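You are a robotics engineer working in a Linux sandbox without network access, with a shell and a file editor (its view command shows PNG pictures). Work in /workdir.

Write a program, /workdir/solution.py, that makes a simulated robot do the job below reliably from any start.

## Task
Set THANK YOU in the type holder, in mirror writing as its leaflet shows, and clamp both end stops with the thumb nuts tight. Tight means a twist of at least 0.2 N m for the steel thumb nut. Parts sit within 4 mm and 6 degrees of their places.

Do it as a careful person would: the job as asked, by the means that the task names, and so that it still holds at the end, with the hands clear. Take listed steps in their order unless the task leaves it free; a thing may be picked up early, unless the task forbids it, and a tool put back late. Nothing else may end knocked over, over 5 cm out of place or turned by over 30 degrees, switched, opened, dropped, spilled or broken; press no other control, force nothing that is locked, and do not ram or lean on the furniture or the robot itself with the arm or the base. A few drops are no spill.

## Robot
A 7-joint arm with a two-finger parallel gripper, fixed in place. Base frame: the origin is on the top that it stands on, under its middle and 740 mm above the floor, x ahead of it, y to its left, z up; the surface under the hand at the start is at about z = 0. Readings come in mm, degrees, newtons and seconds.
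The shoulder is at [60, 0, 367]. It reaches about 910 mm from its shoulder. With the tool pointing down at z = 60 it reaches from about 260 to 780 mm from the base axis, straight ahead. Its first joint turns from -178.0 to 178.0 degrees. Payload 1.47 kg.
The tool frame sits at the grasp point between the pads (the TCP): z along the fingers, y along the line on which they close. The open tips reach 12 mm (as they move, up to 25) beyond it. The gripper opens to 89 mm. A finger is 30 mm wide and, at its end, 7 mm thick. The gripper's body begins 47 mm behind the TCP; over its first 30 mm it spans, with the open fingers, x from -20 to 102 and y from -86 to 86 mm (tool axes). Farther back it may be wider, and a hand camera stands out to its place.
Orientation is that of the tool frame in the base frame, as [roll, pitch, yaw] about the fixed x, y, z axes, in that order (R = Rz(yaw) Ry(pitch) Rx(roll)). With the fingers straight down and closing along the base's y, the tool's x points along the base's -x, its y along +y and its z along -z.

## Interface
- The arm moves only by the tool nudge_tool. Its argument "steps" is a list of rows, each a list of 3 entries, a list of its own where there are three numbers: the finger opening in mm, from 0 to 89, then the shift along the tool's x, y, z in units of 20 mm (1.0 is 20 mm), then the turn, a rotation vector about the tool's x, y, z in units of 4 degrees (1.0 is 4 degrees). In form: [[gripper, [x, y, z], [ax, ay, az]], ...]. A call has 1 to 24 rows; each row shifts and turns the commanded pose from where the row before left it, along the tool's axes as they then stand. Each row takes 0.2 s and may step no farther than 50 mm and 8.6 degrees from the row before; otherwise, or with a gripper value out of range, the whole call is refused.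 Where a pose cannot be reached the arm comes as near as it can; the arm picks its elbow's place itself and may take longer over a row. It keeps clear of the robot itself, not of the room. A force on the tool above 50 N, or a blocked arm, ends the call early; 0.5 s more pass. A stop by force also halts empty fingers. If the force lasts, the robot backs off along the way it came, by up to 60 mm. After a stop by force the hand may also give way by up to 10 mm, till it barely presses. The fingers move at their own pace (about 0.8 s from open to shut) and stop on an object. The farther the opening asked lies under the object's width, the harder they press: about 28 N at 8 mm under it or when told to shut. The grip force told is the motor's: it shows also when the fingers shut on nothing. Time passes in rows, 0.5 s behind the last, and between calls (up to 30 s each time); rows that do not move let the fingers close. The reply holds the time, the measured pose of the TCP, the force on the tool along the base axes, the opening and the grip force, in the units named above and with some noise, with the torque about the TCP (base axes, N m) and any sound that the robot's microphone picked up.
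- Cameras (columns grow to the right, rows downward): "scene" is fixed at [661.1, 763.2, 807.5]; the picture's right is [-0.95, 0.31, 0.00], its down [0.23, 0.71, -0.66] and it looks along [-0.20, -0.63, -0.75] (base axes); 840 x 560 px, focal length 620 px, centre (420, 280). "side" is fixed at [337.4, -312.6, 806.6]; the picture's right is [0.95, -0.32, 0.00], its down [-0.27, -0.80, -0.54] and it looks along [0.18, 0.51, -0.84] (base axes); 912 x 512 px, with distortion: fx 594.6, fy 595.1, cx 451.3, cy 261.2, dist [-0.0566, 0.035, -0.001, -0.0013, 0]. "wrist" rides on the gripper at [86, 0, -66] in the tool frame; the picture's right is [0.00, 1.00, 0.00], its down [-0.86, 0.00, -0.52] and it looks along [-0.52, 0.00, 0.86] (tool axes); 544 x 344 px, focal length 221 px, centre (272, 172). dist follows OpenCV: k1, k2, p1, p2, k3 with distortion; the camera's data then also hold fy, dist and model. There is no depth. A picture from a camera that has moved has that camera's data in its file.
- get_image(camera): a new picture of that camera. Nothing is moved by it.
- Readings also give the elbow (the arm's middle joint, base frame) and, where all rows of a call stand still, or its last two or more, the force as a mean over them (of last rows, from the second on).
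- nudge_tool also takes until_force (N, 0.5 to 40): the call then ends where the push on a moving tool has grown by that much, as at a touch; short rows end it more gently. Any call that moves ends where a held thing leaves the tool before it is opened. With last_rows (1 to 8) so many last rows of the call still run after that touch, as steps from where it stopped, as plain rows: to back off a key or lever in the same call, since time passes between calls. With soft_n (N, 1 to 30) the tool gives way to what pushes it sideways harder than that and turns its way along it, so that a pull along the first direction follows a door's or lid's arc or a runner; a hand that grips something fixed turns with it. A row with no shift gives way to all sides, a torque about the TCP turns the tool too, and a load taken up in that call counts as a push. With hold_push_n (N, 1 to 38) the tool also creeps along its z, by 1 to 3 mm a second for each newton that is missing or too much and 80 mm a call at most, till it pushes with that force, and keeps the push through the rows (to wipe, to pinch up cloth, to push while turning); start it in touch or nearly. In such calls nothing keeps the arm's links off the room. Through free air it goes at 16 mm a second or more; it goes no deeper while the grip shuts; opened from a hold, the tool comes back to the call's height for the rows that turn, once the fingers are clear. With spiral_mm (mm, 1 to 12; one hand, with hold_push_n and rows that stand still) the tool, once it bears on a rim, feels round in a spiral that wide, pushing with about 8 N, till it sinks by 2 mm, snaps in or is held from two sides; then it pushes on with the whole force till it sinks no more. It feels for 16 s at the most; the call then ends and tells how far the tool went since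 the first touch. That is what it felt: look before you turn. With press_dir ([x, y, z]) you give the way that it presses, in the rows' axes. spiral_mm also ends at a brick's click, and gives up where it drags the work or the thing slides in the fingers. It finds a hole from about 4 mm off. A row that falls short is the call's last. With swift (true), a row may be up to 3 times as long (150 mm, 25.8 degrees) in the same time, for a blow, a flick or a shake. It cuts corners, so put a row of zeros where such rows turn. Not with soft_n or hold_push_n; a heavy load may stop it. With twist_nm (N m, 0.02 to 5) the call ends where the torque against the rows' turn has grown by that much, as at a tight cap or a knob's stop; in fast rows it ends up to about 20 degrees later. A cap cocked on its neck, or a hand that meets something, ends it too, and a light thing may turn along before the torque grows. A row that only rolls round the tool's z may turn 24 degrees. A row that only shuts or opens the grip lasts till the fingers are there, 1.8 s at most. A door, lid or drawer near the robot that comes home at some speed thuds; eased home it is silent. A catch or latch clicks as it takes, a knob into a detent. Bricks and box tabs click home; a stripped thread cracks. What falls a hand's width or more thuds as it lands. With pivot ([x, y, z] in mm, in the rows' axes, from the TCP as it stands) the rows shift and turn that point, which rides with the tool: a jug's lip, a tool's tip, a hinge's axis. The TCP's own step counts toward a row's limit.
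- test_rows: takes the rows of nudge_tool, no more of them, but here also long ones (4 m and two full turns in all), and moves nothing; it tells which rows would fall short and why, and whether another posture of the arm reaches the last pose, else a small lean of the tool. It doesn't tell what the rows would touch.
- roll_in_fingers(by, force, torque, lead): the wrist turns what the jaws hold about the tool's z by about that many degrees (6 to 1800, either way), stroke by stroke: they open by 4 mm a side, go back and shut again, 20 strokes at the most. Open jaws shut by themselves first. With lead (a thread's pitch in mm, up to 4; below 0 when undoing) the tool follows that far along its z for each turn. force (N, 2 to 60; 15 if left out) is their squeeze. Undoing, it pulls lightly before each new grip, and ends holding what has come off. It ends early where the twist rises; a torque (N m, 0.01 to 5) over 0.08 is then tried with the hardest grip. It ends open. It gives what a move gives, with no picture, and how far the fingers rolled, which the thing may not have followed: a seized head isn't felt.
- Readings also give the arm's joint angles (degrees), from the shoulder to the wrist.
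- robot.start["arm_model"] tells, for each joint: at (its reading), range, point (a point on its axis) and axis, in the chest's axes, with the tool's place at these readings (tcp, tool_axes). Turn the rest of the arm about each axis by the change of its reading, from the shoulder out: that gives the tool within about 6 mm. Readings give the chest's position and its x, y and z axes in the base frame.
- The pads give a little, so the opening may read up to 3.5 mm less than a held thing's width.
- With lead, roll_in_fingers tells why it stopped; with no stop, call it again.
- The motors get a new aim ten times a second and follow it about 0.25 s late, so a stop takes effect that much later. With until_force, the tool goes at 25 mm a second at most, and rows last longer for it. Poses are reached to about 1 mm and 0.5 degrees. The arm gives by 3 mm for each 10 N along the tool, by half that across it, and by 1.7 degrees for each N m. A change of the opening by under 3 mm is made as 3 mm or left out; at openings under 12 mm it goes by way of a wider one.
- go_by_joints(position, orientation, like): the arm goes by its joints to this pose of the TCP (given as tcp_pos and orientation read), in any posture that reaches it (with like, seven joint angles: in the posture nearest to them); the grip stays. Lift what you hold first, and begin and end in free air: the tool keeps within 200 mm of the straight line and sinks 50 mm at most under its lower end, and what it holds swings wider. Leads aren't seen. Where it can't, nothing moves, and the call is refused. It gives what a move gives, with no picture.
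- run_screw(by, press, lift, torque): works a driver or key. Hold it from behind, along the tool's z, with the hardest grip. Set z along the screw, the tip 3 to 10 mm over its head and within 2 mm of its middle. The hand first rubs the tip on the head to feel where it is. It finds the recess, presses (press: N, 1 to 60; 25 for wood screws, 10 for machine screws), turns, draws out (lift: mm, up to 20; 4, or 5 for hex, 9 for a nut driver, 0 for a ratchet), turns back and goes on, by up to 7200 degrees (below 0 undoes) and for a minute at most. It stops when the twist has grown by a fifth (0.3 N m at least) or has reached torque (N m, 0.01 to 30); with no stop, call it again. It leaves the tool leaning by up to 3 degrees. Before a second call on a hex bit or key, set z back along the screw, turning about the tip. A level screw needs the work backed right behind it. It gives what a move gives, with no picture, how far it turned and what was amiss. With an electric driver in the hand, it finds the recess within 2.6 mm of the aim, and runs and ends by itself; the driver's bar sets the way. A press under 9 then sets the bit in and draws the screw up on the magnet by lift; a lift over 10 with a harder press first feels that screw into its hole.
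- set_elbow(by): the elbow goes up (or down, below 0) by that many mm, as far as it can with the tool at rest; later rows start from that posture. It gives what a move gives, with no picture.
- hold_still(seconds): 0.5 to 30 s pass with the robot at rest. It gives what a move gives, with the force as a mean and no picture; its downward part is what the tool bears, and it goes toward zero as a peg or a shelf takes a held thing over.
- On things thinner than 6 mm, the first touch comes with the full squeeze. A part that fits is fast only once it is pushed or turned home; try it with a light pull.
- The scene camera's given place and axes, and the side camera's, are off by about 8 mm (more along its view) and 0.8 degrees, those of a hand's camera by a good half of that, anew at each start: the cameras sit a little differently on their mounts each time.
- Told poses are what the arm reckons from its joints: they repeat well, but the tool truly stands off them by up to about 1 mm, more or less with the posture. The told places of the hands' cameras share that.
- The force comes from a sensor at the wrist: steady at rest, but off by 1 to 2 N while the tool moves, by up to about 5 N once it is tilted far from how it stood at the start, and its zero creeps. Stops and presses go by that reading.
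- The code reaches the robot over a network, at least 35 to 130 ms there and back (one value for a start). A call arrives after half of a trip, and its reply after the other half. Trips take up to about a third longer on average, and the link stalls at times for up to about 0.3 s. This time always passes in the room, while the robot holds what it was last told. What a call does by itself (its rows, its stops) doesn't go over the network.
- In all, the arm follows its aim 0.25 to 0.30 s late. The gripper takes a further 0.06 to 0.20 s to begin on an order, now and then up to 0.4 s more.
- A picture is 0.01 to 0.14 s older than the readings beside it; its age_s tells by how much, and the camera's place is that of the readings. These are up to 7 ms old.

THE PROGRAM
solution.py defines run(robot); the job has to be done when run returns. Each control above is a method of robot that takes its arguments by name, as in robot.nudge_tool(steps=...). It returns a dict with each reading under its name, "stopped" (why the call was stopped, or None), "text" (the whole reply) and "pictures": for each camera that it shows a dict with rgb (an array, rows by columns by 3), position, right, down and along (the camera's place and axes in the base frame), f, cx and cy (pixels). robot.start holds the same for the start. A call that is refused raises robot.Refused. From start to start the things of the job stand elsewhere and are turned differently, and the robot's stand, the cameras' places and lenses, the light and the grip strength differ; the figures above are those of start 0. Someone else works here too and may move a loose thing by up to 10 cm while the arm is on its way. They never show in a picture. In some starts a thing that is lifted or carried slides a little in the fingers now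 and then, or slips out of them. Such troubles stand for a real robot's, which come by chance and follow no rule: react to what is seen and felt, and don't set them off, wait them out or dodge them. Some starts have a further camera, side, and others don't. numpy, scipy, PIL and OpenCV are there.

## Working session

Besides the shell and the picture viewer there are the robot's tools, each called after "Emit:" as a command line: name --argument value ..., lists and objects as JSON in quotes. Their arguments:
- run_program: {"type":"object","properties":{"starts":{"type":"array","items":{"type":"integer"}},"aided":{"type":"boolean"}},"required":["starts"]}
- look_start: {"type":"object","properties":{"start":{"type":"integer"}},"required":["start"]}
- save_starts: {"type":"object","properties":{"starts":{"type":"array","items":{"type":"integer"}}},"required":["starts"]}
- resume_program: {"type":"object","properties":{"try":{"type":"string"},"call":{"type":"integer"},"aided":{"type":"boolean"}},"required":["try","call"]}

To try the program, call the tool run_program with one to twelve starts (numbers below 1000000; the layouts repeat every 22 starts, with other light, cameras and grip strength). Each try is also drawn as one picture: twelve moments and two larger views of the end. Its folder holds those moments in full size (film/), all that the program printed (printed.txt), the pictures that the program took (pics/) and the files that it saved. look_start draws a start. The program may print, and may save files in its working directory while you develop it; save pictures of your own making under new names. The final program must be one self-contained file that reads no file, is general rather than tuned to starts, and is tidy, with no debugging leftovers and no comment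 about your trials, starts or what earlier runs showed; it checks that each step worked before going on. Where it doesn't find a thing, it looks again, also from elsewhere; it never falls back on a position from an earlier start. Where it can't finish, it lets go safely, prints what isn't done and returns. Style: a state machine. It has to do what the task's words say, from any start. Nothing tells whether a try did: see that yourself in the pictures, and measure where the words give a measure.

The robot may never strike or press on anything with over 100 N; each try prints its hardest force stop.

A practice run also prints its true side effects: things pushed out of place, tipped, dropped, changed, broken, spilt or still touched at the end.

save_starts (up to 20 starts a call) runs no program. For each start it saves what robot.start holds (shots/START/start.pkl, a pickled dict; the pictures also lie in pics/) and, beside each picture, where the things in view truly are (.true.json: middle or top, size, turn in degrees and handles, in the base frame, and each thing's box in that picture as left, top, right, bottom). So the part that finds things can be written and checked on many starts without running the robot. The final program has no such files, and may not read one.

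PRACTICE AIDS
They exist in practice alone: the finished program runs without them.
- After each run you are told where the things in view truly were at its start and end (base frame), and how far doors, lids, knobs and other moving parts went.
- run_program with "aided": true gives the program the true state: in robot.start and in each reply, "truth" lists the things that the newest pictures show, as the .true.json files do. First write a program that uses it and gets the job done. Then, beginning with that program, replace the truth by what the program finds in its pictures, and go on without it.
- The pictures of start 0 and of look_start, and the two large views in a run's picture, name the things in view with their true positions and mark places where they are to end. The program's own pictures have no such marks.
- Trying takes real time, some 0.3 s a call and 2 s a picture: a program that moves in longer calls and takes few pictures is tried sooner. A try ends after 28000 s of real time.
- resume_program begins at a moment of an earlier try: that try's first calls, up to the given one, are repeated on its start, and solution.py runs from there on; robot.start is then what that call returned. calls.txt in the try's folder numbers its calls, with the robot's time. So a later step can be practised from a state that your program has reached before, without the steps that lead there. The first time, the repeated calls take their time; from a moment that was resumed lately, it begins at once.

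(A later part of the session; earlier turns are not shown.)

```bash
cd /workdir/dev; cat src/65_room.py; cat ed.py
```

```text
# ---------------------------------------------------------------- what is known of the table

GOOD_FIT = dict.fromkeys(GLYPHS, 0.42) | dict(space=0.36, stop=0.6, nut=0.6)
FAIR_FIT = 0.75


class Room:
    def __init__(self):
        self.leaflet = None
        self.holder = None
        self.lid = None
        self.things = []
        self.built = []
        self.heights = np.zeros((MAP_CELLS, MAP_CELLS), np.float32)
        self.bounds = np.full(MAP_CELLS ** 2, 280, np.float32)

    def todo(self):
        return list(jobs())[len(self.built):]

    def missing(self):
        """The names of the parts that are still needed and aren't listed."""
        needed = collections.Counter(name for name, _ in self.todo())
        return list(needed - collections.Counter(thing.name for thing in self.things))

    def elsewhere(self, pose):
        """The names of the brass parts, each the only one of its kind, that are known to be well away from a pose."""
        away = [thing.name for thing in self.things if gap(thing.pose, pose) > 45]
        return set(BRASS).intersection(away + [name for name, _ in self.built])

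    def strike(self, thing):
        self.things = [other for other in self.things if other is not thing]

    def enter(self, name, pose):
        """Lists a part, in place of what was thought to be there and of where it was thought to be."""
        self.things = [thing for thing in self.things if gap(thing.pose, pose) > (13 if thing.name else 25)
                       and not (thing.name == name and name in BRASS)] + [Thing(name, pose)]

    def fixed(self):
        """(name, pose) of the holder's pieces and of what has been set in it."""
        return [] if self.holder is None else [(name, self.holder @ at) for name, at in HOLDER_PIECES + self.built]

    def lids(self, name="lid"):
        return [] if self.lid is None else [(name, self.lid)]

    def loose(self):
        return [(thing.name, thing.pose) for thing in self.things if thing.name] + self.lids()

    def solids(self, but=None):
        """(name, pose) of all that is known in detail, except for the part that stands at the pose `but`."""
        return [(name, pose) for name, pose in self.fixed() + self.loose()
                if but is None or name not in PARTS or norm((pose - but)[:3, 3]) > 6]

    def over_holder(self, pose, margin=0):
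        return (abs((inverse(self.holder) @ pose)[:2, 3]) < np.array(HOLDER_SIZE[:2]) / 2 + margin).all()

    def obstacles(self, solids=None):
        """What the hand must not touch; of the known solids all, or those given."""
        length, width = LEAFLET_SIZE
        blocks = [block(self.leaflet @ LEAFLET_FACE @ shift(length / 2, 0, -15), (length, width, 30), 10),
                  block(self.leaflet @ shift(700, 0, 500), (1000, 4000, 2000), 5)]
        blocks += [block(flat(*thing.pose[:2, 3]), (0, 0, 10), 20) for thing in self.things if thing.name is None]
        blocks += [block(pose, SIZES[name], 2) for name, pose in (self.solids() if solids is None else solids)]
        return Obstacles(blocks, self.heights)

    def map_clutter(self, views):
        """Bounds the height of all large things without a model: there is nothing where bare table shows through."""
        axis = (np.arange(MAP_CELLS) - MAP_CELLS // 2) * MAP_CELL
        cells = grid(axis, axis, (0,))
        for level in (200, 150, 110, 80, 55, 30, 0):
            through = sum(view.sample(view.table, cells + level * Z) for view in views) > 0
            self.bounds[through] = np.minimum(self.bounds[through], level)
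        known = [(self.holder, (170, 70)), (self.leaflet @ shift(50, 0, 0), (100, 240)), (shift(0, 40, 0), (190, 225))]
        for pose, half in known + [(pose, (140, 105)) for _, pose in self.lids()]:
            self.bounds[(abs(apply(inverse(pose), cells)[:, :2]) < half).all(1)] = 0
        self.heights = cv2.morphologyEx(self.bounds.reshape(MAP_CELLS, -1), cv2.MORPH_OPEN, np.ones((7, 7)))

    def measure(self, view, name, pose):
        """The misfit and the pose of a part that should stand about at `pose`."""
        pixels = view.mask(apply(pose, body(name)), 5)
        if (pixels & view.usable).sum() < 200:
            return np.inf, pose
        return settle([Patch(view, pixels, self.solids(but=pose))], name, pose)

    def shows(self, views, name, place):
        """True if one of the pictures shows the part in this place in the holder."""
        return any(likeness(view, name, self.holder @ place) > (0.68 if name in GLYPHS else 0.5) for view in views)

    def offset_of(self, views, name, place):
        """How far along the channel from its place a part stands, in steps of 5 mm; None if it isn't seen there."""
        offsets = (0,) if name in ("stop", "nut") else sorted(range(-25, 26, 5), key=abs)
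        return next((x for x in offsets if self.shows(views, name, place @ shift(x, 0, 0))), None)

    def forget_gone(self, view):
        """Strikes off the things in whose place the picture shows bare table."""
        probes = grid((-3, 3), (-3, 3), (0, 5))
        self.things = [thing for thing in self.things if not view.sample(view.table, thing.pose[:3, 3] + probes).all()]

    def notice(self, view):
        """Brings the list of upright loose things up to date with a picture."""
        self.forget_gone(view)
        holder = view.covered(self.fixed() + self.lids(), 3)
        for blob, spot in blobs(view, ~view.table & ~holder):
            halo = grown(blob, 2)
            if (norm(spot[:2] - SHOULDER) > 900 or self.heights[map_cells(spot[None])] > 0
                    or (halo & ~view.usable).any() or halo[[0, -1]].any() or halo[:, [0, -1]].any()):
                continue
            there = [thing for thing in self.things if view.sample(halo, thing.pose[:3, 3])]
            distance = norm(spot - view.place)
            plain = distance < 250 and view.place[2] > 0.62 * distance
            if plain and not any(thing.name for thing in there) and self.read(view, blob, there):
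                continue
            if not there and (view.brass[blob].mean() > 0.5 or not (halo & holder).any()):
                self.things.append(Thing(None, shift(spot)))

    def read(self, view, blob, there):
        """Lists the part that a blob shows, in place of what was thought to be there; False if it isn't plain."""
        readings = recognise(Patch(view, grown(blob, 4), self.solids()))
        score, pose, name = readings[0]
        rival = min(entry[0] for entry in readings if entry[2] != name)
        dbg('    read', name, pose, score, rival)  #D
        if score > GOOD_FIT[name] or rival < 1.15 * score or name in self.elsewhere(pose):
            return False
        self.things = [thing for thing in self.things if thing not in there]
        self.enter(name, pose)
        return True

    def strays(self, view, name):
        """The pixels of lumps in the part's colour that nothing known accounts for."""
        solids, (length, width) = self.solids(), LEAFLET_SIZE
        parts = view.covered([solid for solid in solids if solid[0] in PARTS], 3)
        line = view.covered([solid for solid in solids if solid[0] in BRASS], -2)
        holder, lid = view.covered(self.fixed(), 2), view.covered(self.lids(), 3)
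        face = grid(np.linspace(0, length, 12), np.linspace(-width / 2, width / 2, 12), (0,))
        hidden = parts.copy()
        for points in (apply(self.leaflet @ LEAFLET_FACE, face), PLATE_POINTS, FOOT_POINTS):
            hidden |= view.mask(points, 4)
        if name in BRASS:
            odd = grown(view.brass, 2) & ~view.table & ~hidden & ~view.covered(self.lids("lettering"), 0)
        elif name == "stop":
            odd = np.where(holder, view.black, view.dark) & ~grown(view.brass, 4) & (line | ~hidden & ~lid)
        else:
            odd = np.where(lid | line, view.grey & ~view.dark, ~view.table & ~view.brass & ~hidden & ~holder)
        ground = np.pad((view.table | holder | parts | lid) & view.usable, 6)
        found = np.zeros_like(odd)
        for blob, _ in blobs(view, odd):
            if ground[grown(np.pad(blob, 6), 6) & ~grown(np.pad(blob, 6), 2)].mean() > 0.45:
                found |= blob
        return found

    def find_strays(self, views, name, near, reach, berth=0):
        """Points within reach, and so many map cells off all clutter, at which a stray part shows; the surest first."""
        across = np.arange(-reach, reach, 2 + reach / 100)
        points = grid(across + near[0], across + near[1], (7, 12, 18, 25, 32, 40, 50))
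        points = points[~grown(self.heights > 0, berth)[map_cells(points)]
                        & (apply(inverse(self.leaflet), points)[:, 0] < 200)]
        votes, found = np.zeros(len(points)), []
        for view in views:
            blur = 6 * view.focal / view.place[2]
            votes += view.sample(cv2.GaussianBlur(self.strays(view, name).astype(np.float32), (0, 0), blur), points)
        while len(found) < 3 and (votes > 0.55).any():
            found.append(points[votes.argmax()])
            dbg('  stray', found[-1], votes.max())  #D
            votes[norm(points - found[-1], axis=1) < 55] = 0
        return found

    def patches_round(self, views, name, spot):
        """The pieces of these pictures in which a part near this point would show."""
        ball = spot + (norm(SIZES[name]) / 2 + 4) * Rotation.create_group("I").apply((0.36, 0.48, 0.8))
        masks = [(view, view.mask(ball)) for view in views]
        return [Patch(view, mask, self.solids()) for view, mask in masks if (mask & view.usable).sum() > 300]

    def examine(self, views, name, spot):
        """The name and the pose of the part that lies near a point, any way up: the one sought, or one much like it."""
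        for _ in range(2):
            patches = self.patches_round(views, name, spot)
            if not patches:
                return None, None
            score, pose = locate(patches, name, spot)
            dbg('! examined', name, pose, pose[2, :3], score, len(views))  #D
            spot, off_centre = pose[:3, 3], norm(pose[:3, 3] - spot)
            if off_centre < 10:
                break
        if name in BRASS:
            foot = apply(pose, body(name))[:, 2].min()
            letters = sorted(set(GLYPHS) - self.elsewhere(pose))
            others = sorted(set(self.missing()).intersection(BRASS) - {name})
            rivals = upright_types(patches, letters, np.r_[spot[:2], foot * (foot > 6) + TYPE_HEIGHT / 2])
            rivals += [(*locate(patches, other, spot), other) for other in others]
            rival = min(rivals, key=lambda entry: entry[0], default=(np.inf,))
            if rival[0] < 0.85 * score:
                dbg('! rather', rival[2], rival[1], rival[0])  #D
                score, pose, name = rival
        propped = not clear_of(apply(pose, body(name, 5)), [block(at, SIZES[other], 6) for other, at in self.solids()])
        plausible = propped or np.allclose(pose, lying(name, pose), atol=0.1)
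        by_clutter = grown(self.heights > 0, 4)[map_cells(pose[None, :3, 3])].any()
        return (name, pose) if plausible and score < (GOOD_FIT[name] if by_clutter else FAIR_FIT) else (None, None)
def sub(f,a,b):
    import glob
    f=glob.glob(f'/workdir/dev/src/{f}*')[0] if isinstance(f,int) else f
    s=open(f).read(); assert s.count(a)==1,(f,a,s.count(a)); open(f,'w').write(s.replace(a,b))
def between(f,a,b,new):
    import glob
    f=glob.glob(f'/workdir/dev/src/{f}*')[0] if isinstance(f,int) else f
    s=open(f).read(); i=s.index(a); j=s.index(b,i) if b else len(s); open(f,'w').write(s[:i]+new+s[j:])
```

```bash
cd /workdir/dev; cat src/80_job.py
```

```text
# ---------------------------------------------------------------- the job

SETBACKS_PER_PART, SETBACKS_IN_ALL = 20, 120
AROUND = range(0, 360, 30)
STROKE = 216


class Job:
    """The state machine: each state is a method that returns the next one."""

    def __init__(self, robot):
        self.arm, self.room = Arm(robot), Room()
        self.planner = Planner(self.arm, self.room)
        self.setbacks = self.all_setbacks = 0
        self.misses = 0         # grasps of this part that came to nothing
        self.doubt = False      # whether what has been set needs looking over
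        self.measured = False   # whether the holder has been measured anew for the part in the hand
        self.overviews = []     # pictures that have not yet been gone through for loose things
        self.thing = None       # the part that is being fetched or sought
        self.leads = []         # points at which it may lie
        self.traces = {}        # where parts went missing
        self.sought = set()     # parts for which the whole table has been searched
        self.grasp = None
        self.as_gripped = None  # a picture of it in the fingers, and its pixels
        self.seat = None        # its pose to be in the holder's frame

    def run(self):
        state = self.survey
        while state is not None:
            dbg(state.__name__, self.thing and self.thing.name, self.arm.pose)  #D
            globals().get('STATE', [0])[0] = f"{state.__name__} {self.thing and self.thing.name}"  #D
            try:
                state = state()
            except Slipped:
                state = self.lost
            except (Stuck, self.arm.robot.Refused) as reason:
                state = self.give_up(reason)

    # ------------------------------------------------------------ helpers

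    def setback(self, reason, state):
        """Counts something that didn't work, and goes on with the state that mends it."""
        dbg('!', len(self.room.built), reason)  #D
        self.setbacks += 1
        self.all_setbacks += 1
        if self.setbacks > SETBACKS_PER_PART or self.all_setbacks > SETBACKS_IN_ALL:
            raise Stuck(reason)
        return state

    def place(self):
        return next(place for name, place in self.room.todo() if name == self.thing.name)

    def go(self, options):
        """Goes to the first of these (pose, joints) that there is a way to."""
        obstacles = self.room.obstacles()
        if not obstacles.hand_clear(self.arm.pose, self.arm.width):
            self.arm.slide(backed_off(self.arm.aim, 40))
        return any(self.arm.travel(pose, joints, obstacles) for pose, joints in itertools.islice(options, 6))

    def views_of(self, target, distance, *sides, slant=15):
        """A picture of a point from each of these ranges of headings that the hand can get to."""
        obstacles, views = self.room.obstacles(), []
        for headings in sides:
            if any(self.go(self.arm.viewpoints(target, distance + more, slant, obstacles, headings))
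                   for more in (0, 35, 70)):
                views.append(self.arm.look())
        return views

    def views_round(self, target, distance, count, slant=15):
        first = yaw_of(self.arm.pose) + 25 * self.setbacks
        sides = (first + 360 * i / count + np.array([0, 25, -25, 50, -50]) for i in range(count))
        return self.views_of(target, distance, *sides, slant=slant)

    def sweep(self):
        """Pictures of the whole work place from high up; each sweep is taken from other places."""
        ahead = apply(self.room.leaflet, 96 * X)[:2] - SHOULDER
        bearings = np.degrees(np.arctan2(ahead[1], ahead[0])) + np.linspace(-62, 62, 5)
        radius = (420, 480, 360)[self.setbacks % 3]
        views = []
        for index in sorted(range(5), reverse=self.arm.joints[0] > bearings[2]):
            poses = [shift(SHOULDER, 0) @ turn(Z, np.clip(bearings[index], -limit, limit)) @ shift(radius, 0, 330)
                     @ hand_down(-90 if index > 2 else 90, 18) for limit in (112, 100, 88)]
            if self.go(self.arm.reachable(poses, self.room.obstacles())):
                views.append(self.arm.look())
        return views

    def views_of_holder(self):
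        """A picture of the holder from each of its long sides."""
        holder, views = self.room.holder, []
        for side in yaw_of(holder) + np.array([90, 270]):
            views += (self.views_of(apply(holder, 30 * Z), 200, side + np.array([0, 20, -20]))
                      or self.views_of(apply(holder, 30 * Z), 250, side + np.array([45, -45, 70, -70])))
        return views

    def measure_holder(self):
        """Finds the holder anew after it has moved; False if it wasn't found."""
        views = self.views_round(self.room.holder[:3, 3], 300, 3)
        holder, score = find_holder(views, near=self.room.holder, reach=120) if views else (None, 0)
        dbg('  holder about', holder, score)  #D
        holder = fit_holder(views, holder, (16, 8, 3)) if score > 0.3 else None
        if holder is not None:
            self.room.holder = holder
            closer = fit_holder(self.views_of_holder(), holder)
            self.room.holder = holder if closer is None else closer
        dbg('  holder anew', holder, self.room.holder)  #D
        return holder is not None

    def seen_in_place(self, views, name, place):
        """True if the part shows in its place; where the pictures at hand don't show it, more are added."""
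        if not self.room.shows(views, name, place):
            views += self.views_round((self.room.holder @ place)[:3, 3], 160, 2)
        return self.room.shows(views, name, place)

    def tool_at(self, x=0.0, y=0.0, z=0.0):
        """The tool's pose for the held part standing so far off its place, along the axes of that place."""
        place = self.place()
        return self.room.holder @ place @ shift(x, y, z) @ inverse(place) @ self.seat @ self.grasp.tool

    def nut_grip(self):
        """The tool's pose, at its present heading, for turning the nut on its stud."""
        place = self.room.holder @ self.place()
        return shift(lifted(place @ setting_grasps("nut")[0], 1.5)[:3, 3]) @ hand_down(yaw_of(self.arm.pose))

    def off_place(self):
        """How far the held part is from its place, along the axes of that place."""
        return (inverse(self.room.holder @ self.place()) @ self.arm.pose @ inverse(self.grasp.tool))[:3, 3]

    def lower(self, seated):
        """Lowers the held part, feeling past what it catches on; True if it comes within `seated` of its place."""
        start = self.off_place()
        for attempt, force in enumerate((4, 10, 6, 6, 6)):
            if attempt > 1:
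                self.arm.feel_in()
                dbg('! felt', self.thing.name, self.off_place(), self.arm.stopped)  #D
            self.arm.slide(lifted(self.arm.aim, -self.off_place()[2] - 2 - force / 4), 1.2, until_force=force)
            dbg('  down', self.off_place(), self.arm.force)  #D
            if norm((self.off_place() - start)[:2]) > 6:
                break
            if self.off_place()[2] < seated:
                return True
        return False

    def let_go(self):
        self.arm.load = None
        self.arm.grip(self.arm.width + 10)
        self.arm.slide(backed_off(self.arm.aim, APPROACH))

    # ------------------------------------------------------------ getting to know the table

    def survey(self):
        self.arm.slide(lifted(self.arm.aim, max(0, 330 - self.arm.pose[2, 3])), 40)
        self.arm.grip(37)
        scene = View(self.arm.robot.get_image(camera="scene")["pictures"]["scene"])
        self.room.holder = None
        self.room.leaflet, score = find_leaflet([scene])
        dbg('  leaflet', self.room.leaflet, score)  #D
        if score < 0.5:
            self.arm.slide(turn(Z, -20 * np.sign(self.arm.pose[1, 3])) @ self.arm.aim)
            return self.setback("the leaflet was not found", self.survey)
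        self.overviews = self.sweep()
        holder, score = find_holder(self.overviews, self.room.leaflet) if self.overviews else (None, 0)
        dbg('  holder', holder, score, len(self.overviews))  #D
        if score < 0.3:
            return self.setback("the holder was not found", self.survey)
        self.room.holder = holder
        return self.calibrate

    def calibrate(self):
        """Measures the holder, and with it how the hand's camera sits."""
        holder, views = self.room.holder, []
        for x, y, heading, distance in ((70, 0, 90, 230), (0, 60, 0, 200), (-70, 0, 270, 230), (0, -60, 180, 200)):
            headings = yaw_of(holder) + heading + np.array([0, 25, -25])
            views += self.views_of(apply(holder, (x, y, 12)), distance + 15 * self.setbacks, headings)
        mount, holder, error = calibrate(views, self.overviews, holder) if len(views) > 2 else (None, None, np.inf)
        dbg('  calibrated', mount, holder, error, len(views))  #D
        if error > 0.8:
            return self.setback("the holder could not be measured", self.survey)
        self.arm.mount, self.room.holder = mount, holder
        self.room.leaflet = find_leaflet(self.overviews, self.room.leaflet)[0]
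        self.room.lid = find_lid(self.overviews + views)
        self.room.map_clutter(self.overviews + views)
        self.overviews += views
        return self.inspect

    def inspect(self):
        """Looks from close by at the next thing that isn't known yet."""
        while self.overviews:
            self.room.notice(self.overviews.pop(0))
        unknown = [thing for thing in self.room.things if thing.name is None and thing.looks < 3]
        if not unknown:
            dbg('  things', *[f"{t.name}{t.pose[:2, 3].round().astype(int).tolist()}" for t in self.room.things])  #D
            return self.choose
        thing = min(unknown, key=lambda thing: gap(thing.pose, self.arm.pose))
        headings = yaw_of(self.arm.pose) + np.arange(90, 271, 30) if thing.looks else AROUND
        thing.looks += 1
        dbg('  look at', thing.pose, thing.looks)  #D
        self.overviews = self.views_of(thing.pose[:3, 3], 190 - 20 * thing.looks, headings)
        return self.inspect

    def make_room(self):
        """Draws the holder a little way, to where the hand can work on all of it."""
        self.arm.grip(46)
        for start, end, joints in itertools.islice(self.planner.pulls(), 4):
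            if self.go([(backed_off(start, APPROACH), joints)]):
                break
        else:
            raise Stuck("the holder stands where the hand cannot work on it")
        dbg('  pull', start, end)  #D
        if self.arm.slide(start, 4, until_force=8):
            self.arm.grip(0)
            self.arm.slide(end, 2)
            for _ in range(2):
                self.arm.slide(shift((end - self.arm.pose)[:2, 3], 0) @ self.arm.aim, 2)
            dbg('  pulled', self.arm.width, self.arm.pose, self.arm.force)  #D
            self.arm.slide(self.arm.pose, 2)
            self.arm.grip(46)
        self.arm.slide(backed_off(self.arm.aim, APPROACH))
        self.arm.grip(37)
        self.measure_holder()
        return self.setback("the holder stands in the way of the hand", self.choose)

    # ------------------------------------------------------------ finding a part again

    def lost(self):
        self.arm.grip(37)
        self.arm.slide(backed_off(self.arm.aim, 30))
        self.thing.pose = self.arm.pose @ inverse(self.grasp.tool)
        self.doubt = True
        return self.setback(f"the {self.thing.name} slipped out of the fingers", self.search)

    def seek(self, name):
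        """Begins the search of the whole table for a part."""
        self.sought.add(name)
        self.thing = Thing(name, self.traces.get(name, self.room.holder))
        self.thing.looks = 1
        return self.search

    def search(self):
        """Looks for a part round where it last was, and then all over the table."""
        name, near = self.thing.name, self.thing.pose[:3, 3] * (1, 1, 0)
        self.room.strike(self.thing)
        self.traces.setdefault(name, self.thing.pose)
        self.overviews = self.views_round(near, 280, 2)
        for view in self.overviews:
            self.room.forget_gone(view)
        self.leads = self.room.find_strays(self.overviews, name, near, 200)
        if not self.leads or self.thing.looks:
            self.overviews += self.sweep()
            self.room.map_clutter(self.overviews)
            self.leads = self.room.find_strays(self.overviews, name, near, 200)
            self.leads += [lead for lead in self.room.find_strays(self.overviews, name, near, 550, berth=5)
                           if abs(lead - near).max() > 195]
        if name == "nut" and (self.thing.looks or self.room.over_holder(self.thing.pose)):
            # Steel doesn't stand out on the holder, so there it is sought by its shape alone.
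            stud = self.room.holder @ self.place()
            self.leads += list(apply(stud, [(0, 0, 5), (-24, 0, 5), (-8, 24, -8), (-8, -24, -8)]))
        return self.examine

    def examine(self):
        """Looks from all sides at the next lead, to see if it is the part and how it lies."""
        name = self.thing.name
        if not self.leads:
            return self.setback(f"the {name} was not found", self.inspect)
        lead = self.leads.pop(0)
        views = self.views_round(lead, 140, 3, slant=40)
        if views and any(not clear_of(lead[None], [block(pose, SIZES[lid], 50)]) for lid, pose in self.room.lids()):
            self.room.lid = find_lid(views, self.room.lid)
        for spot in self.room.find_strays(views, name, lead, 40)[:1] + [lead]:
            found, pose = self.room.examine(views, name, spot)
            if found is None:
                continue
            if found == "nut" and gap(pose, self.room.holder @ self.place()) < 3 and abs(pose[2, 2]) > 0.97:
                return self.return_to_nut
            self.room.enter(found, pose)
            return self.inspect if found == name else self.examine
        return self.examine

    # ------------------------------------------------------------ fetching a part

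    def choose(self):
        """Picks what is to be done next."""
        needed = [name for name, _ in self.room.todo()]
        for name in self.room.missing():
            if name in BRASS and name not in self.sought:
                return self.seek(name)
        in_the_way = [thing for thing in self.room.things if thing.name in needed and self.room.over_holder(thing.pose)]
        if in_the_way:
            # The highest first, and of those in the channel the last of the line.
            frame = inverse(self.room.holder)
            self.thing = max(in_the_way, key=lambda thing: apply(frame, thing.pose[:3, 3]) @ (-1, 0, 30))
            return self.approach
        known = [thing for thing in self.room.things if [thing.name] == needed[:1]]
        if needed and not known:
            return self.seek(needed[0])
        if self.doubt:
            return self.review
        if not needed:
            return self.finish
        if not self.planner.workable(self.room.holder):
            return self.make_room
        self.thing = min(known, key=lambda thing: (thing.standing(), gap(thing.pose, self.arm.pose)))
        return self.approach

    def approach(self):
        """Brings the open hand before the part, and measures where that is now."""
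        thing, passed_over = self.thing, self.misses // 2
        grasps = itertools.chain(self.planner.direct_grasps(thing, self.place()), self.planner.fetching_grasps(thing))
        for self.grasp in itertools.islice(grasps, passed_over, passed_over + 15):
            hand = thing.pose @ self.grasp.tool
            if abs(self.grasp.opening - self.arm.opening) > 1:
                self.arm.grip(self.grasp.opening)
            if self.go([(backed_off(hand, APPROACH), self.grasp.joints)]) and self.arm.can_slide(hand):
                break
        else:
            self.misses = 0
            return self.setback(f"the {thing.name} cannot be reached", self.search)
        view, before = self.arm.look(), thing.pose
        score, pose = self.room.measure(view, thing.name, before)
        dbg('  measured', score, inverse(before) @ pose, self.grasp.direct, self.grasp.opening, self.grasp.lean)  #D
        if score > (GOOD_FIT[thing.name] if thing.standing() else FAIR_FIT):
            self.misses += 1
            return self.setback(f"the {thing.name} is no longer where it was seen", self.search)
        thing.pose = pose
        if gap(before, pose) > 3 or norm(turn_between(before, pose)) > 6:
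            self.misses += 1
            return self.setback(f"the {thing.name} has moved", self.approach)
        return self.take

    def miss(self, reason, state):
        """Lets go of a grasp that came to nothing."""
        self.misses += 1
        self.arm.grip(self.grasp.opening)
        self.arm.slide(backed_off(self.thing.pose @ self.grasp.tool, APPROACH))
        return self.setback(reason, state)

    def take(self):
        """Grips the part, measures how it sits in the fingers, and lifts it."""
        name, hand = self.thing.name, self.thing.pose @ self.grasp.tool
        self.arm.slide(backed_off(hand, 30))
        if not self.arm.slide(hand, 4, until_force=6):
            return self.miss(f"the fingers met something beside the {name}", self.search)
        self.arm.grip(0)
        if self.arm.width < 10:
            return self.miss(f"the fingers shut on nothing in place of the {name}", self.search)
        tool = self.grasp.tool @ shift(0, 0, (inverse(hand) @ self.arm.pose)[2, 3])
        if self.grasp.direct:
            view, held = self.arm.look(), self.arm.pose @ inverse(tool)
            patch = Patch(view, view.mask(apply(held, body(name)), 4), self.room.solids(but=self.thing.pose))
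            score, pose = fit([patch], name, lambda v: self.arm.pose @ shift(v[0], v[1], 0) @ inverse(tool), 2)
            thinner = width_across(name, tool) - self.arm.width
            dbg('  gripped', thinner, score, (inverse(self.arm.pose) @ pose)[:3, 3] - inverse(tool)[:3, 3])  #D
            if name == "nut" and score > GOOD_FIT[name]:
                # Bright steel mirrors the table; the grip's width has to tell.
                score, pose = 0, held
            if abs(thinner) > 2.5 or gap(held, pose) > 2.5 or score > FAIR_FIT:
                return self.miss(f"the {name} does not sit right in the fingers", self.approach)
            tool = inverse(pose) @ self.arm.pose
            self.as_gripped = view, view.mask(apply(pose, body(name)), 1)
        self.grasp = self.grasp._replace(tool=tool)
        self.room.strike(self.thing)
        self.traces.pop(name, None)
        self.misses, self.measured = 0, False
        self.arm.load = np.vstack([apply(inverse(tool), body(name)) + slid * Z for slid in (0, SLIDE)])
        rise = np.vstack([apply(lifted(hand, by), points) for by in (15, 30, 45)
                          for points in (hand_points(round(self.arm.width)), self.arm.load)])
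        self.arm.slide(lifted(hand, 45) if clear_of(rise, [PLATE, CORNER]) else backed_off(hand, APPROACH), 12)
        return self.carry if self.grasp.direct else self.setback(f"the {name} lies awkwardly", self.set_down)

    def set_down(self):
        """Puts the held part on a free spot, from where it can be taken with a better grasp."""
        choices = (self.planner.set_downs(self.thing.name, self.grasp, place) for place in (self.place(), None))
        if not any(map(self.go, choices)):
            raise Stuck(f"there is no free spot for the {self.thing.name}")
        self.arm.slide(lifted(self.arm.aim, -40), 2, until_force=3)
        self.thing.pose = self.arm.pose @ inverse(self.grasp.tool)
        dbg('  put', self.thing.pose, self.thing.pose[2, :3])  #D
        self.let_go()
        self.leads = [self.thing.pose[:3, 3]]
        return self.examine

    # ------------------------------------------------------------ setting it

    def carry(self):
        """Brings the part above its place, and checks both."""
        name, place = self.thing.name, self.place()
        seats = self.planner.seats(name, place, self.grasp.tool, self.room.holder, self.room.obstacles([]))
        for self.seat, joints in sorted(seats, key=lambda seat: abs(seat[1][6])):
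            if self.go([(self.tool_at(z=hover_height(name, place)), joints)]):
                break
        else:
            return self.setback(f"there is no way to the place of the {name}", self.set_down)
        view = self.arm.look()
        if has_slid(*self.as_gripped, view):
            return self.setback(f"the {name} has slid in the fingers", self.set_down)
        view.usable &= ~view.mask(apply(self.arm.pose, self.arm.load), 4)
        holder = fit_holder([view], self.room.holder)
        dbg('  holder', None if holder is None else inverse(self.room.holder) @ holder)  #D
        if holder is not None and gap(holder, self.room.holder) < 3:
            self.room.holder = holder
        elif not self.measured:
            self.measured = self.measure_holder()
            return self.setback("the holder is not where it was", self.carry)
        return {"stop": self.insert_stop, "nut": self.insert_nut}.get(name, self.insert_type)

    def withdraw(self):
        """Takes a part that doesn't go in out again, to grip it anew."""
        self.arm.slide(lifted(self.arm.aim, hover_height(self.thing.name, self.place()) - self.off_place()[2]), 5)
        self.doubt = True
        return self.setback(f"the {self.thing.name} does not go into its place", self.set_down)

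    def insert_type(self):
        """Lowers a type into the channel a little short of the line, then slides it up to its neighbour."""
        self.arm.slide(self.tool_at(x=-4, z=30))
        self.arm.slide(self.tool_at(x=-4, z=14), 6)
        if not self.lower(3):
            return self.withdraw
        _, y, z = self.off_place()
        self.arm.slide(self.tool_at(0.3, y, z + 0.3), 1)
        dbg('  slid', self.off_place(), self.arm.force)  #D
        self.let_go()
        return self.check

    def insert_stop(self):
        """Brings a stop up to the end of the line, then lowers it over its stud."""
        self.arm.slide(self.tool_at(x=3, z=38))
        self.arm.slide(self.tool_at(x=3, z=28), 4)
        self.arm.slide(self.tool_at(z=28), 1.5)
        if not self.lower(2):
            return self.withdraw
        self.let_go()
        return self.check

    def insert_nut(self):
        self.arm.slide(self.tool_at(z=15), 4)
        if not self.lower(8):
            return self.withdraw
        self.arm.load = None
        return self.run_down

    def return_to_nut(self):
        """Goes to a nut that sits on its stud already."""
        self.arm.grip(36)
        above, obstacles = lifted(self.nut_grip(), 30), self.room.obstacles()
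        poses = (above @ turn(Z, angle) for angle in (0, 180))
        if not self.go(self.arm.reachable(poses, obstacles)):
            raise Stuck("there is no way to a nut on its stud")
        if not self.arm.slide(self.nut_grip(), 3, until_force=6):
            self.arm.slide(lifted(self.arm.aim, APPROACH))
            return self.setback("the fingers met something beside a nut", self.search)
        return self.run_down

    def regrip_nut(self):
        """Opens, turns the hand back and shuts on the nut again; gives the twist that the grip alone makes."""
        self.arm.grip(36)
        self.arm.roll(-self.arm.joints[6] - STROKE / 2)
        self.arm.aim = self.arm.pose
        self.arm.slide(self.nut_grip(), 5)
        zero = self.arm.twist
        self.arm.grip(0)
        return self.arm.twist - zero

    def run_down(self):
        """Turns the nut down its thread, stroke by stroke, until it bears on the stop."""
        for _ in range(18):
            self.regrip_nut()
            if not self.arm.roll(STROKE, sink=0.1, twist_nm=0.12):
                dbg('  strokes', _ + 1)  #D
                return self.tighten
        self.let_go()
        return self.setback("a nut does not take its thread", self.search)

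    def tighten(self):
        """Twists the nut slowly until the wrist has twice felt well over 0.2 N m, then feels how high it stands."""
        felt = 0
        for twist in (0.4, 0.4, 0.33, 0.33, 0.29, 0.29, 0.26, 0.26, 0.23, 0.23, 0.23):
            if felt < 2:
                more = max(twist - self.regrip_nut(), 0.1)
                start = self.arm.joints[6]  #D
                felt += not self.arm.roll(48, 4, twist_nm=more) and "torque" in self.arm.stopped
                dbg('  proof', twist, felt, self.arm.joints[6] - start, more)  #D
        self.arm.grip(36)
        self.arm.slide(lifted(self.arm.aim, 16))
        self.arm.grip(13)
        self.arm.slide(lifted(self.arm.aim, -10), 1.2, until_force=3)
        height = self.arm.pose[2, 3] - finger_reach(13) - self.place()[2, 3] - SIZES["nut"][2] / 2
        dbg('  height', height)  #D
        self.arm.slide(lifted(self.arm.aim, 8))
        if not felt or height > 3:
            return self.setback("a nut does not come tight", self.run_down)
        self.arm.grip(37)
        self.arm.slide(lifted(self.arm.aim, 35))
        return self.check

    # ------------------------------------------------------------ checking

    def check(self):
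        """Makes sure from a picture that the part sits in its place."""
        name, views, built = self.thing.name, [self.arm.look()], self.room.built
        self.thing.pose = self.room.holder @ self.place()
        if not self.seen_in_place(views, name, self.place()):
            self.doubt = True
            return self.setback(f"the {name} is not seen in its place", self.search)
        neighbour_gone = name in BRASS and not all(self.room.shows(views, *part) for part in built[-1:])
        built.append((name, self.place()))
        self.setbacks = 0
        self.doubt |= neighbour_gone or name == "U" or not self.room.todo()
        return self.choose

    def review(self):
        """Looks over all that is set; what is out of place is to be done again, with all that came after it."""
        self.doubt, built = False, self.room.built
        if not built:
            return self.choose
        views = self.views_of_holder()
        holder = fit_holder(views, self.room.holder)
        if holder is None or gap(holder, self.room.holder) > 2:
            self.measure_holder()
        seen = [self.seen_in_place(views, *part) for part in built]
        dbg('  review', len(views), seen)  #D
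        if all(seen):
            return self.choose
        good = seen.index(False)
        self.room.built, reason = built[:good], f"the {built[good][0]} has left its place"
        if built[-1][0] == "nut":
            raise Stuck(reason)
        for name, place in built[good:]:
            offset = self.room.offset_of(views, name, place)
            if offset is not None:
                self.room.enter(name, self.room.holder @ place @ shift(offset, 0, 0))
        self.setbacks, self.sought = 0, set()
        return self.setback(reason, self.choose)

    def finish(self):
        print("THANK YOU is set and both end stops are clamped.")

    def give_up(self, reason):
        """Puts down what the hand holds, draws it clear and tells what is left."""
        dbg('! GIVE UP', reason)  #D
        with contextlib.suppress(Stuck, Slipped, self.arm.robot.Refused):
            if self.arm.load is not None:
                self.go(self.planner.set_downs(self.thing.name, self.grasp))
                self.arm.slide(lifted(self.arm.aim, -self.arm.pose[2, 3]), 3, until_force=3)
            self.let_go()
        print(f"Not done: {', '.join(name for name, _ in self.room.todo())}; {reason}.")


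def run(robot):
    Job(robot).run()
```

```bash
cd /workdir/dev; cat src/70_plans.py; cat t64.py; cat jb.py; cat x_drop.py
```

```text
# ---------------------------------------------------------------- grasps and places

APPROACH = 50
SLIDE = 12  # how far a part can slide down the fingers before it falls
TIP = finger_reach(21)
TILTS = (0, 15, -15, 25, -25, 35, -35, 45, 55)
GRIP_DEPTHS = (8, 5.5, 3.5, 1.5, -0.5, -2.5), (-4.5, -6)  # of the tips past a part's middle: good, and last resort
TWO_WAY = ("N", "O", "space")

# A way to take a part: the tool's pose in the part's frame, the opening and the joints for the approach,
# the hand's tilt at which the part stands level on the table again, and whether it can be set so.
Grasp = collections.namedtuple("Grasp", "tool opening joints lean direct")


def approach(pose):
    return [backed_off(pose, by) for by in (APPROACH, 25, 12, 0)]


def setting_grasps(name):
    """Tool poses, in the part's frame, with which it can be set into the holder."""
    width, _, height = SIZES[name]
    if name == "nut":
        return [shift(0, 0, 3 + TIP - height / 2) @ hand_down(heading) for heading in range(0, 360, 30)]
    if name == "stop":
        return [shift(STOP_HOLE - 3, 0, 6.2 + TIP - height / 2) @ hand_down(heading) for heading in (0, 180)]
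    # The fingers are wider than a type; they stand out only on the side where the line is still open.
    grasps = [shift(width / 2 - 16.5, 0, 10.2 + TIP - height / 2) @ hand_down(heading) for heading in (0, 180)]
    return grasps + [turn(Z, 180) @ grasp for grasp in grasps if name in TWO_WAY]


def hover_height(name, place):
    """How far above its place a part is clear of all that is in the holder, even if it slides in the fingers."""
    return CHANNEL_FLOOR + TYPE_HEIGHT + SLIDE + 3 - (place[2, 3] - SIZES[name][2] / 2)


def width_across(name, tool):
    return np.ptp(body(name) @ tool[:3, 1])


def on_table(name, tool, lean):
    """The pose of a part so held, standing on the table at the origin under a hand of this tilt."""
    pose = hand_down(0, lean) @ inverse(tool)
    return shift(-pose[:2, 3], -apply(pose, body(name))[:, 2].min()) @ pose


def release_tilt(lean):
    """The nearest tilt that the table leaves room for; the part tips the rest of the way by itself."""
    return np.clip(lean, min(TILTS), max(TILTS))


def drop_height(name, tool, lean):
    """How far a part so held is still off the table when the fingers come down to it."""
    hand = on_table(name, tool, release_tilt(lean)) @ tool
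    return max(0, 1.5 - apply(hand, hand_points(round(width_across(name, tool))))[:, 2].min())


def held_well(name, tool):
    """True if the pads cover enough of a part; of a round one they must cover the middle."""
    points = 0.3 * body(name, 7) + COLLAR_HEIGHT / 2 * Z if name == "nut" else body(name, 7)
    x, _, z = apply(inverse(tool), points).T
    return ((abs(x) < 15) & (z < TIP)).mean() >= 0.2


def sides(name):
    """The directions, in a part's frame, in which it has a face or a rim."""
    return [*circles(1, 0), Z, -Z] if name == "nut" else [X, -X, Y, -Y, Z, -Z]


def hand_frames(thing):
    """(cost, tool pose at the part's middle in its frame) for all ways in which the fingers might close on it."""
    for axis, skew in itertools.product(sides(thing.name), (0,) if thing.name == "nut" else (0, 15, -15, 28, -28)):
        across = apply(turn(Z, skew), thing.pose[:3, :3] @ axis)
        if abs(across[2]) > 0.65:
            continue
        down = (across[2] * across - Z) / np.sqrt(1 - across[2] ** 2)
        frame = np.eye(4)
        frame[:3, :3] = thing.pose[:3, :3].T @ np.c_[np.cross(across, down), across, down]
        for tilt in TILTS:
            cost = abs(tilt) + 2 * abs(skew) + 100 * abs(across[2]) + max(width_across(thing.name, frame) - 30, 0)
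            yield cost, frame @ turn(Y, tilt)


def leans(name, tool):
    """(cost, tilt of the hand) for each face on which a part so held can be put down."""
    for up in sides(name):
        x, y, z = up @ tool[:3, :3]
        lean = np.degrees(np.arctan2(x, -z))
        short = abs(lean - release_tilt(lean))
        if abs(y) < 0.25 and short < 22:
            yield 400 * turns_to_right(name, hand_down(0, lean) @ inverse(tool)) + 0.3 * abs(lean) + 3 * short, lean


class Planner:
    def __init__(self, arm, room):
        self.arm, self.room = arm, room

    def seats(self, name, place, tool, holder, obstacles):
        """(pose of the part, joints above it) for each way to set a part so held into its place."""
        spins = (180 * (name in TWO_WAY and tool[0, 3] > 0),)
        for spin in (-yaw_of(tool), 180 - yaw_of(tool)) if name == "nut" else spins:
            seat = place @ turn(Z, spin)
            hand = holder @ seat @ tool
            sweep = range(0, 360, 15) if name == "nut" else ()
            if all(obstacles.hand_clear(hand @ turn(Z, angle), 37) for angle in sweep):
                joints = self.arm.posture([lifted(hand, hover_height(name, place)), hand], obstacles, 32)
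                if joints is not None:
                    yield seat, joints

    def workable(self, holder):
        """True if all the rest can be set with the holder standing so."""
        obstacles = self.room.obstacles([])
        return all(any(any(self.seats(name, place, tool, holder, obstacles)) for tool in setting_grasps(name)[:2])
                   for name, place in self.room.todo()[::-1])

    def reach_for(self, thing, tool, obstacles, lean, direct):
        """The grasp with this tool pose, if the hand can come in to it and shut."""
        width, hand = width_across(thing.name, tool), thing.pose @ tool
        if obstacles.hand_clear(hand, width):
            for play, spare in ((16, 5), (10, 3), (6, 0)):
                if obstacles.hand_clear(hand, width + play + spare):
                    joints = self.arm.posture(approach(hand), obstacles, width + play)
                    if joints is not None:
                        return Grasp(tool, width + play, joints, lean, direct)
        return None

    def direct_grasps(self, thing, place):
        """Grasps that take the part straight into the holder, best first."""
        obstacles, found = self.room.obstacles(self.room.solids(but=thing.pose)), []
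        for tool in setting_grasps(thing.name) if thing.standing() else ():
            grasp = self.reach_for(thing, tool, obstacles, 0, True)
            seat = grasp and next(self.seats(thing.name, place, tool, self.room.holder, self.room.obstacles([])), None)
            if seat:
                wrists = np.array([grasp.joints[6], seat[1][6]])
                cost = 0.3 * self.arm.effort(grasp.joints) + 4 * np.maximum(abs(wrists) - 120, 0).sum()
                # With the camera on a stop's outer side the holder's end is in the picture.
                found.append((cost - 5 * grasp.opening - 200 * (thing.name == "stop") * tool[0, 0], grasp))
        return [grasp for _, grasp in sorted(found, key=lambda entry: entry[0])]

    def fetching_grasps(self, thing):
        """Any grasps, also with a leaning hand, that can bring the part to a better spot or right it; best first."""
        name, obstacles = thing.name, self.room.obstacles(self.room.solids(but=thing.pose))
        asides = (0, 4, -4, 9, -9) + (18, -18, 26, -26) * (name == "stop")
        options = [(cost + more + 2 * abs(aside), frame @ shift(aside, 0, 0), lean)
                   for cost, frame in hand_frames(thing) for more, lean in leans(name, frame) for aside in asides]
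        for depths, (_, frame, lean) in itertools.product(GRIP_DEPTHS, sorted(options, key=lambda entry: entry[0])):
            for depth in depths:
                tool = frame @ shift(0, 0, depth - TIP)
                if not held_well(name, tool):
                    break
                fingers = apply(thing.pose @ tool, hand_points(round(width_across(name, tool))))
                if drop_height(name, tool, lean) <= 7 * (name == "nut") and obstacles.clear(fingers):
                    grasp = self.reach_for(thing, tool, obstacles, lean, False)
                    if grasp and grasp.joints[3] > 25 and abs(grasp.joints[6]) < 160:
                        yield grasp
                    break

    def free_spots(self, near, room_around):
        """Points of bare table that are well clear of everything, the nearest first."""
        obstacles = self.room.obstacles()
        spots = grid(np.arange(-200, 750, 25), np.arange(-650, 700, 25), (8,))
        out = norm(spots[:, :2] - SHOULDER, axis=1)
        spots = spots[(out > 280) & (out < 620)]
        around = grid(*[(-room_around, 0, room_around)] * 2, (0,))
        for spot in spots[np.argsort(norm(spots[:, :2] - near[:2, 3], axis=1))]:
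            if obstacles.clear(spot[None], room_around, [PLATE]) and obstacles.clear(spot + around):
                yield spot

    def set_downs(self, name, grasp, place=None):
        """(pose of the hand, joints) above spots for the held part, from which it can go straight to `place`."""
        obstacles, heading = self.room.obstacles(), yaw_of(self.arm.pose)
        level, released = (on_table(name, grasp.tool, lean) for lean in (grasp.lean, release_tilt(grasp.lean)))
        choosy = place is not None and turns_to_right(name, level) == 0
        spots = (itertools.islice(self.free_spots(self.arm.pose, room), 0, 180, 3) for room in (55, 38))
        for spot in itertools.chain(*spots):
            for spin in (0, 30, -30, 60, -60, 90, -90, 135, -135, 180):
                there = flat(*spot[:2], heading + spin)
                hand = lifted(there @ released @ grasp.tool, 3 + drop_height(name, grasp.tool, grasp.lean))
                joints = self.arm.posture([lifted(hand, 32), *approach(hand)[::-1]], obstacles, self.arm.width + 10)
                if joints is not None and joints[3] < 152 and abs(joints[6]) < 150 and (
                        not choosy or self.direct_grasps(Thing(name, there @ level), place)):
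                    yield lifted(hand, 32), joints
                    break

    def pulls(self):
        """(tool pose, its end, joints) to draw the holder by its walls to where it can be worked on; least first."""
        holder, obstacles = self.room.holder, self.room.obstacles(self.room.loose())
        footprint = grid(np.linspace(-1, 1, 23) * HOLDER_SIZE[0] / 2, np.linspace(-1, 1, 6) * HOLDER_SIZE[1] / 2, (9,))
        changes = grid(np.arange(-80, 81, 8), np.arange(-80, 81, 8), np.arange(-25, 26, 5))
        # The fingers can turn the holder only while it slides.
        changes = changes[norm(changes[:, :2], axis=1) > np.maximum(3 * abs(changes[:, 2]), 10)]
        grips = [shift(x, 0, 15) @ hand_down(heading, tilt) @ shift(0, 0, -TIP + abs(tilt) / -4)
                 for tilt in (0, 15, -15) for x in (0, 30, -30, 58, -58) for heading in (0, 180)]
        for change in sorted(changes, key=lambda change: norm(change * (1, 1, 1.5))):
            stages = [holder @ flat(*change * share) for share in (0.5, 1)]
            sways = (shift(x, y, 0) @ stages[1] for x, y in ((0, 0), (4, 4), (4, -4), (-4, 4), (-4, -4)))
            if all(obstacles.clear(apply(stage, footprint), 2) for stage in stages) and all(map(self.workable, sways)):
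                for grip in grips:
                    joints = self.arm.posture(approach(holder @ grip) + [stages[1] @ grip], obstacles, 46)
                    if joints is not None and abs(joints[6]) < 140:
                        yield holder @ grip, stages[1] @ grip, joints
                        break
from jb import *
job,L=mkjob('056_136',101)
R=job.room; T={ (t.name,round(t.pose[0,3])):t for t in R.things}
sp=[t for t in R.things if t.name=='space'][0]; V=[t for t in R.things if t.name=='V'][0]; nuts=[t for t in R.things if t.name=='nut']
def n(): return len(list(itertools.islice(job.planner.fetching_grasps(sp),10)))
print(sp.pose.round(2)); print('as is',n())
all_=list(R.things)
for drop in ([nuts[0]],[nuts[1]],nuts):
    R.things=[t for t in all_ if t not in drop]; print('without',[t.pose[:2,3].round() for t in drop],n())
R.things=all_
vs=[mkview(L[i],L[i]['mount']) for i in (97,98,99)]; print([L[i]['tag'] for i in (97,98,99)])
for t in R.things:
    if t.name and 0<gap(t.pose,sp.pose)<70:
        print(t.name,t.pose[:2,3].round(),[round(R.measure(v,t.name,t.pose)[0],2) for v in vs])
V.pose=flat(-13,-191,-158,11.5); print('V true',n())
R.things=[t for t in all_ if t not in nuts]; print('both',n())
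from t15 import *
class Fake:
    class Refused(Exception): pass
    def __init__(s,start): s.start=start
def getlog(r): return load(glob.glob('/workdir/runs/'+r.replace('_','_start'))[0])
def mkjob(r,idx=-1):
    L=getlog(r); d=L[idx]; folder=glob.glob('/workdir/runs/'+r.replace('_','_start'))[0]
    try: start=pickle.load(open(folder+'/end.pkl','rb'))['start']
    except FileNotFoundError: start=pickle.load(open('/workdir/shots/%d/start.pkl'%(int(r.split('_')[1])%22),'rb'))
    job=Job(Fake(start)); job.arm.read(d['st']); job.arm.mount=d['mount']; job.arm.aim=job.arm.pose
    job.room=job.planner.room=room=mkroom(d); room.lid=find_lid([mkview(e,d["mount"]) for e in L if e["cam"]=="wrist" and e["tag"].split()[0] in("survey","calibrate")])
    first=next(e for e in L if e['mount'].any()); h=room.holder; room.holder=first['holder']
    room.map_clutter([mkview(e,np.zeros(6)) for e in L if e['cam']=='wrist' and e['tag'].split()[0] in('survey','calibrate') and not View.remount(mkview(e),d['mount'])]); room.holder=h
    return job,L
def moveto(job,pose):
    job.arm.joints=job.arm.kinematics.solve(pose,job.arm.joints); job.arm.pose=job.arm.aim=pose
DROP=dict(p=0.45,most=1)
_get=Tap.__getattr__
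def _getattr(s,n):
    f=_get(s,n)
    if n!='go_by_joints': return f
    def g(**k):
        job=s.job; arm=job.arm
        if 'rng' not in s.__dict__: s.rng=np.random.default_rng(int(abs(s.start['tcp_pos'][0])*10)+DROP.get('seed',0)); s.drops=collections.Counter()
        rng=s.rng; key=len(job.room.built)
        if arm.load is None or not STATE[0].startswith('carry') or s.drops[key]>=DROP['most'] or rng.random()>DROP['p']: return f(**k)
        s.drops[key]+=1; share=min(1,rng.uniform(0.1,1.5)); goal=np.array(k['like'])
        if share<1:
            j=arm.joints+share*(goal-arm.joints); p=arm.kinematics.forward(j)[0]
            k=dict(position=p[:3,3].tolist(),orientation=Rotation.from_matrix(p[:3,:3]).as_euler('xyz',degrees=True).tolist(),like=j.tolist())
        r=f(**k); nud=_get(s,'nudge_tool'); w=r['gripper_width']
        tilt=(rng.normal(size=3)*(0.6,0.6,0.8)).clip(-1.2,1.2); v=np.r_[rng.normal(size=2)*0.2,-0.05]
        nud(steps=[[0,[0,0,-0.1],tilt.tolist()]]*3+[[w+14,v.tolist(),[0,0,0]]]*3+[[w+14,[0,0,0],(-tilt).tolist()]]*3)
        dbg('! DROP',job.thing.name,share,np.array(r['tcp_pos']))
        return nud(steps=[[0,[0,0,0],[0,0,0]]])
    return g
Tap.__getattr__=_getattr
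```

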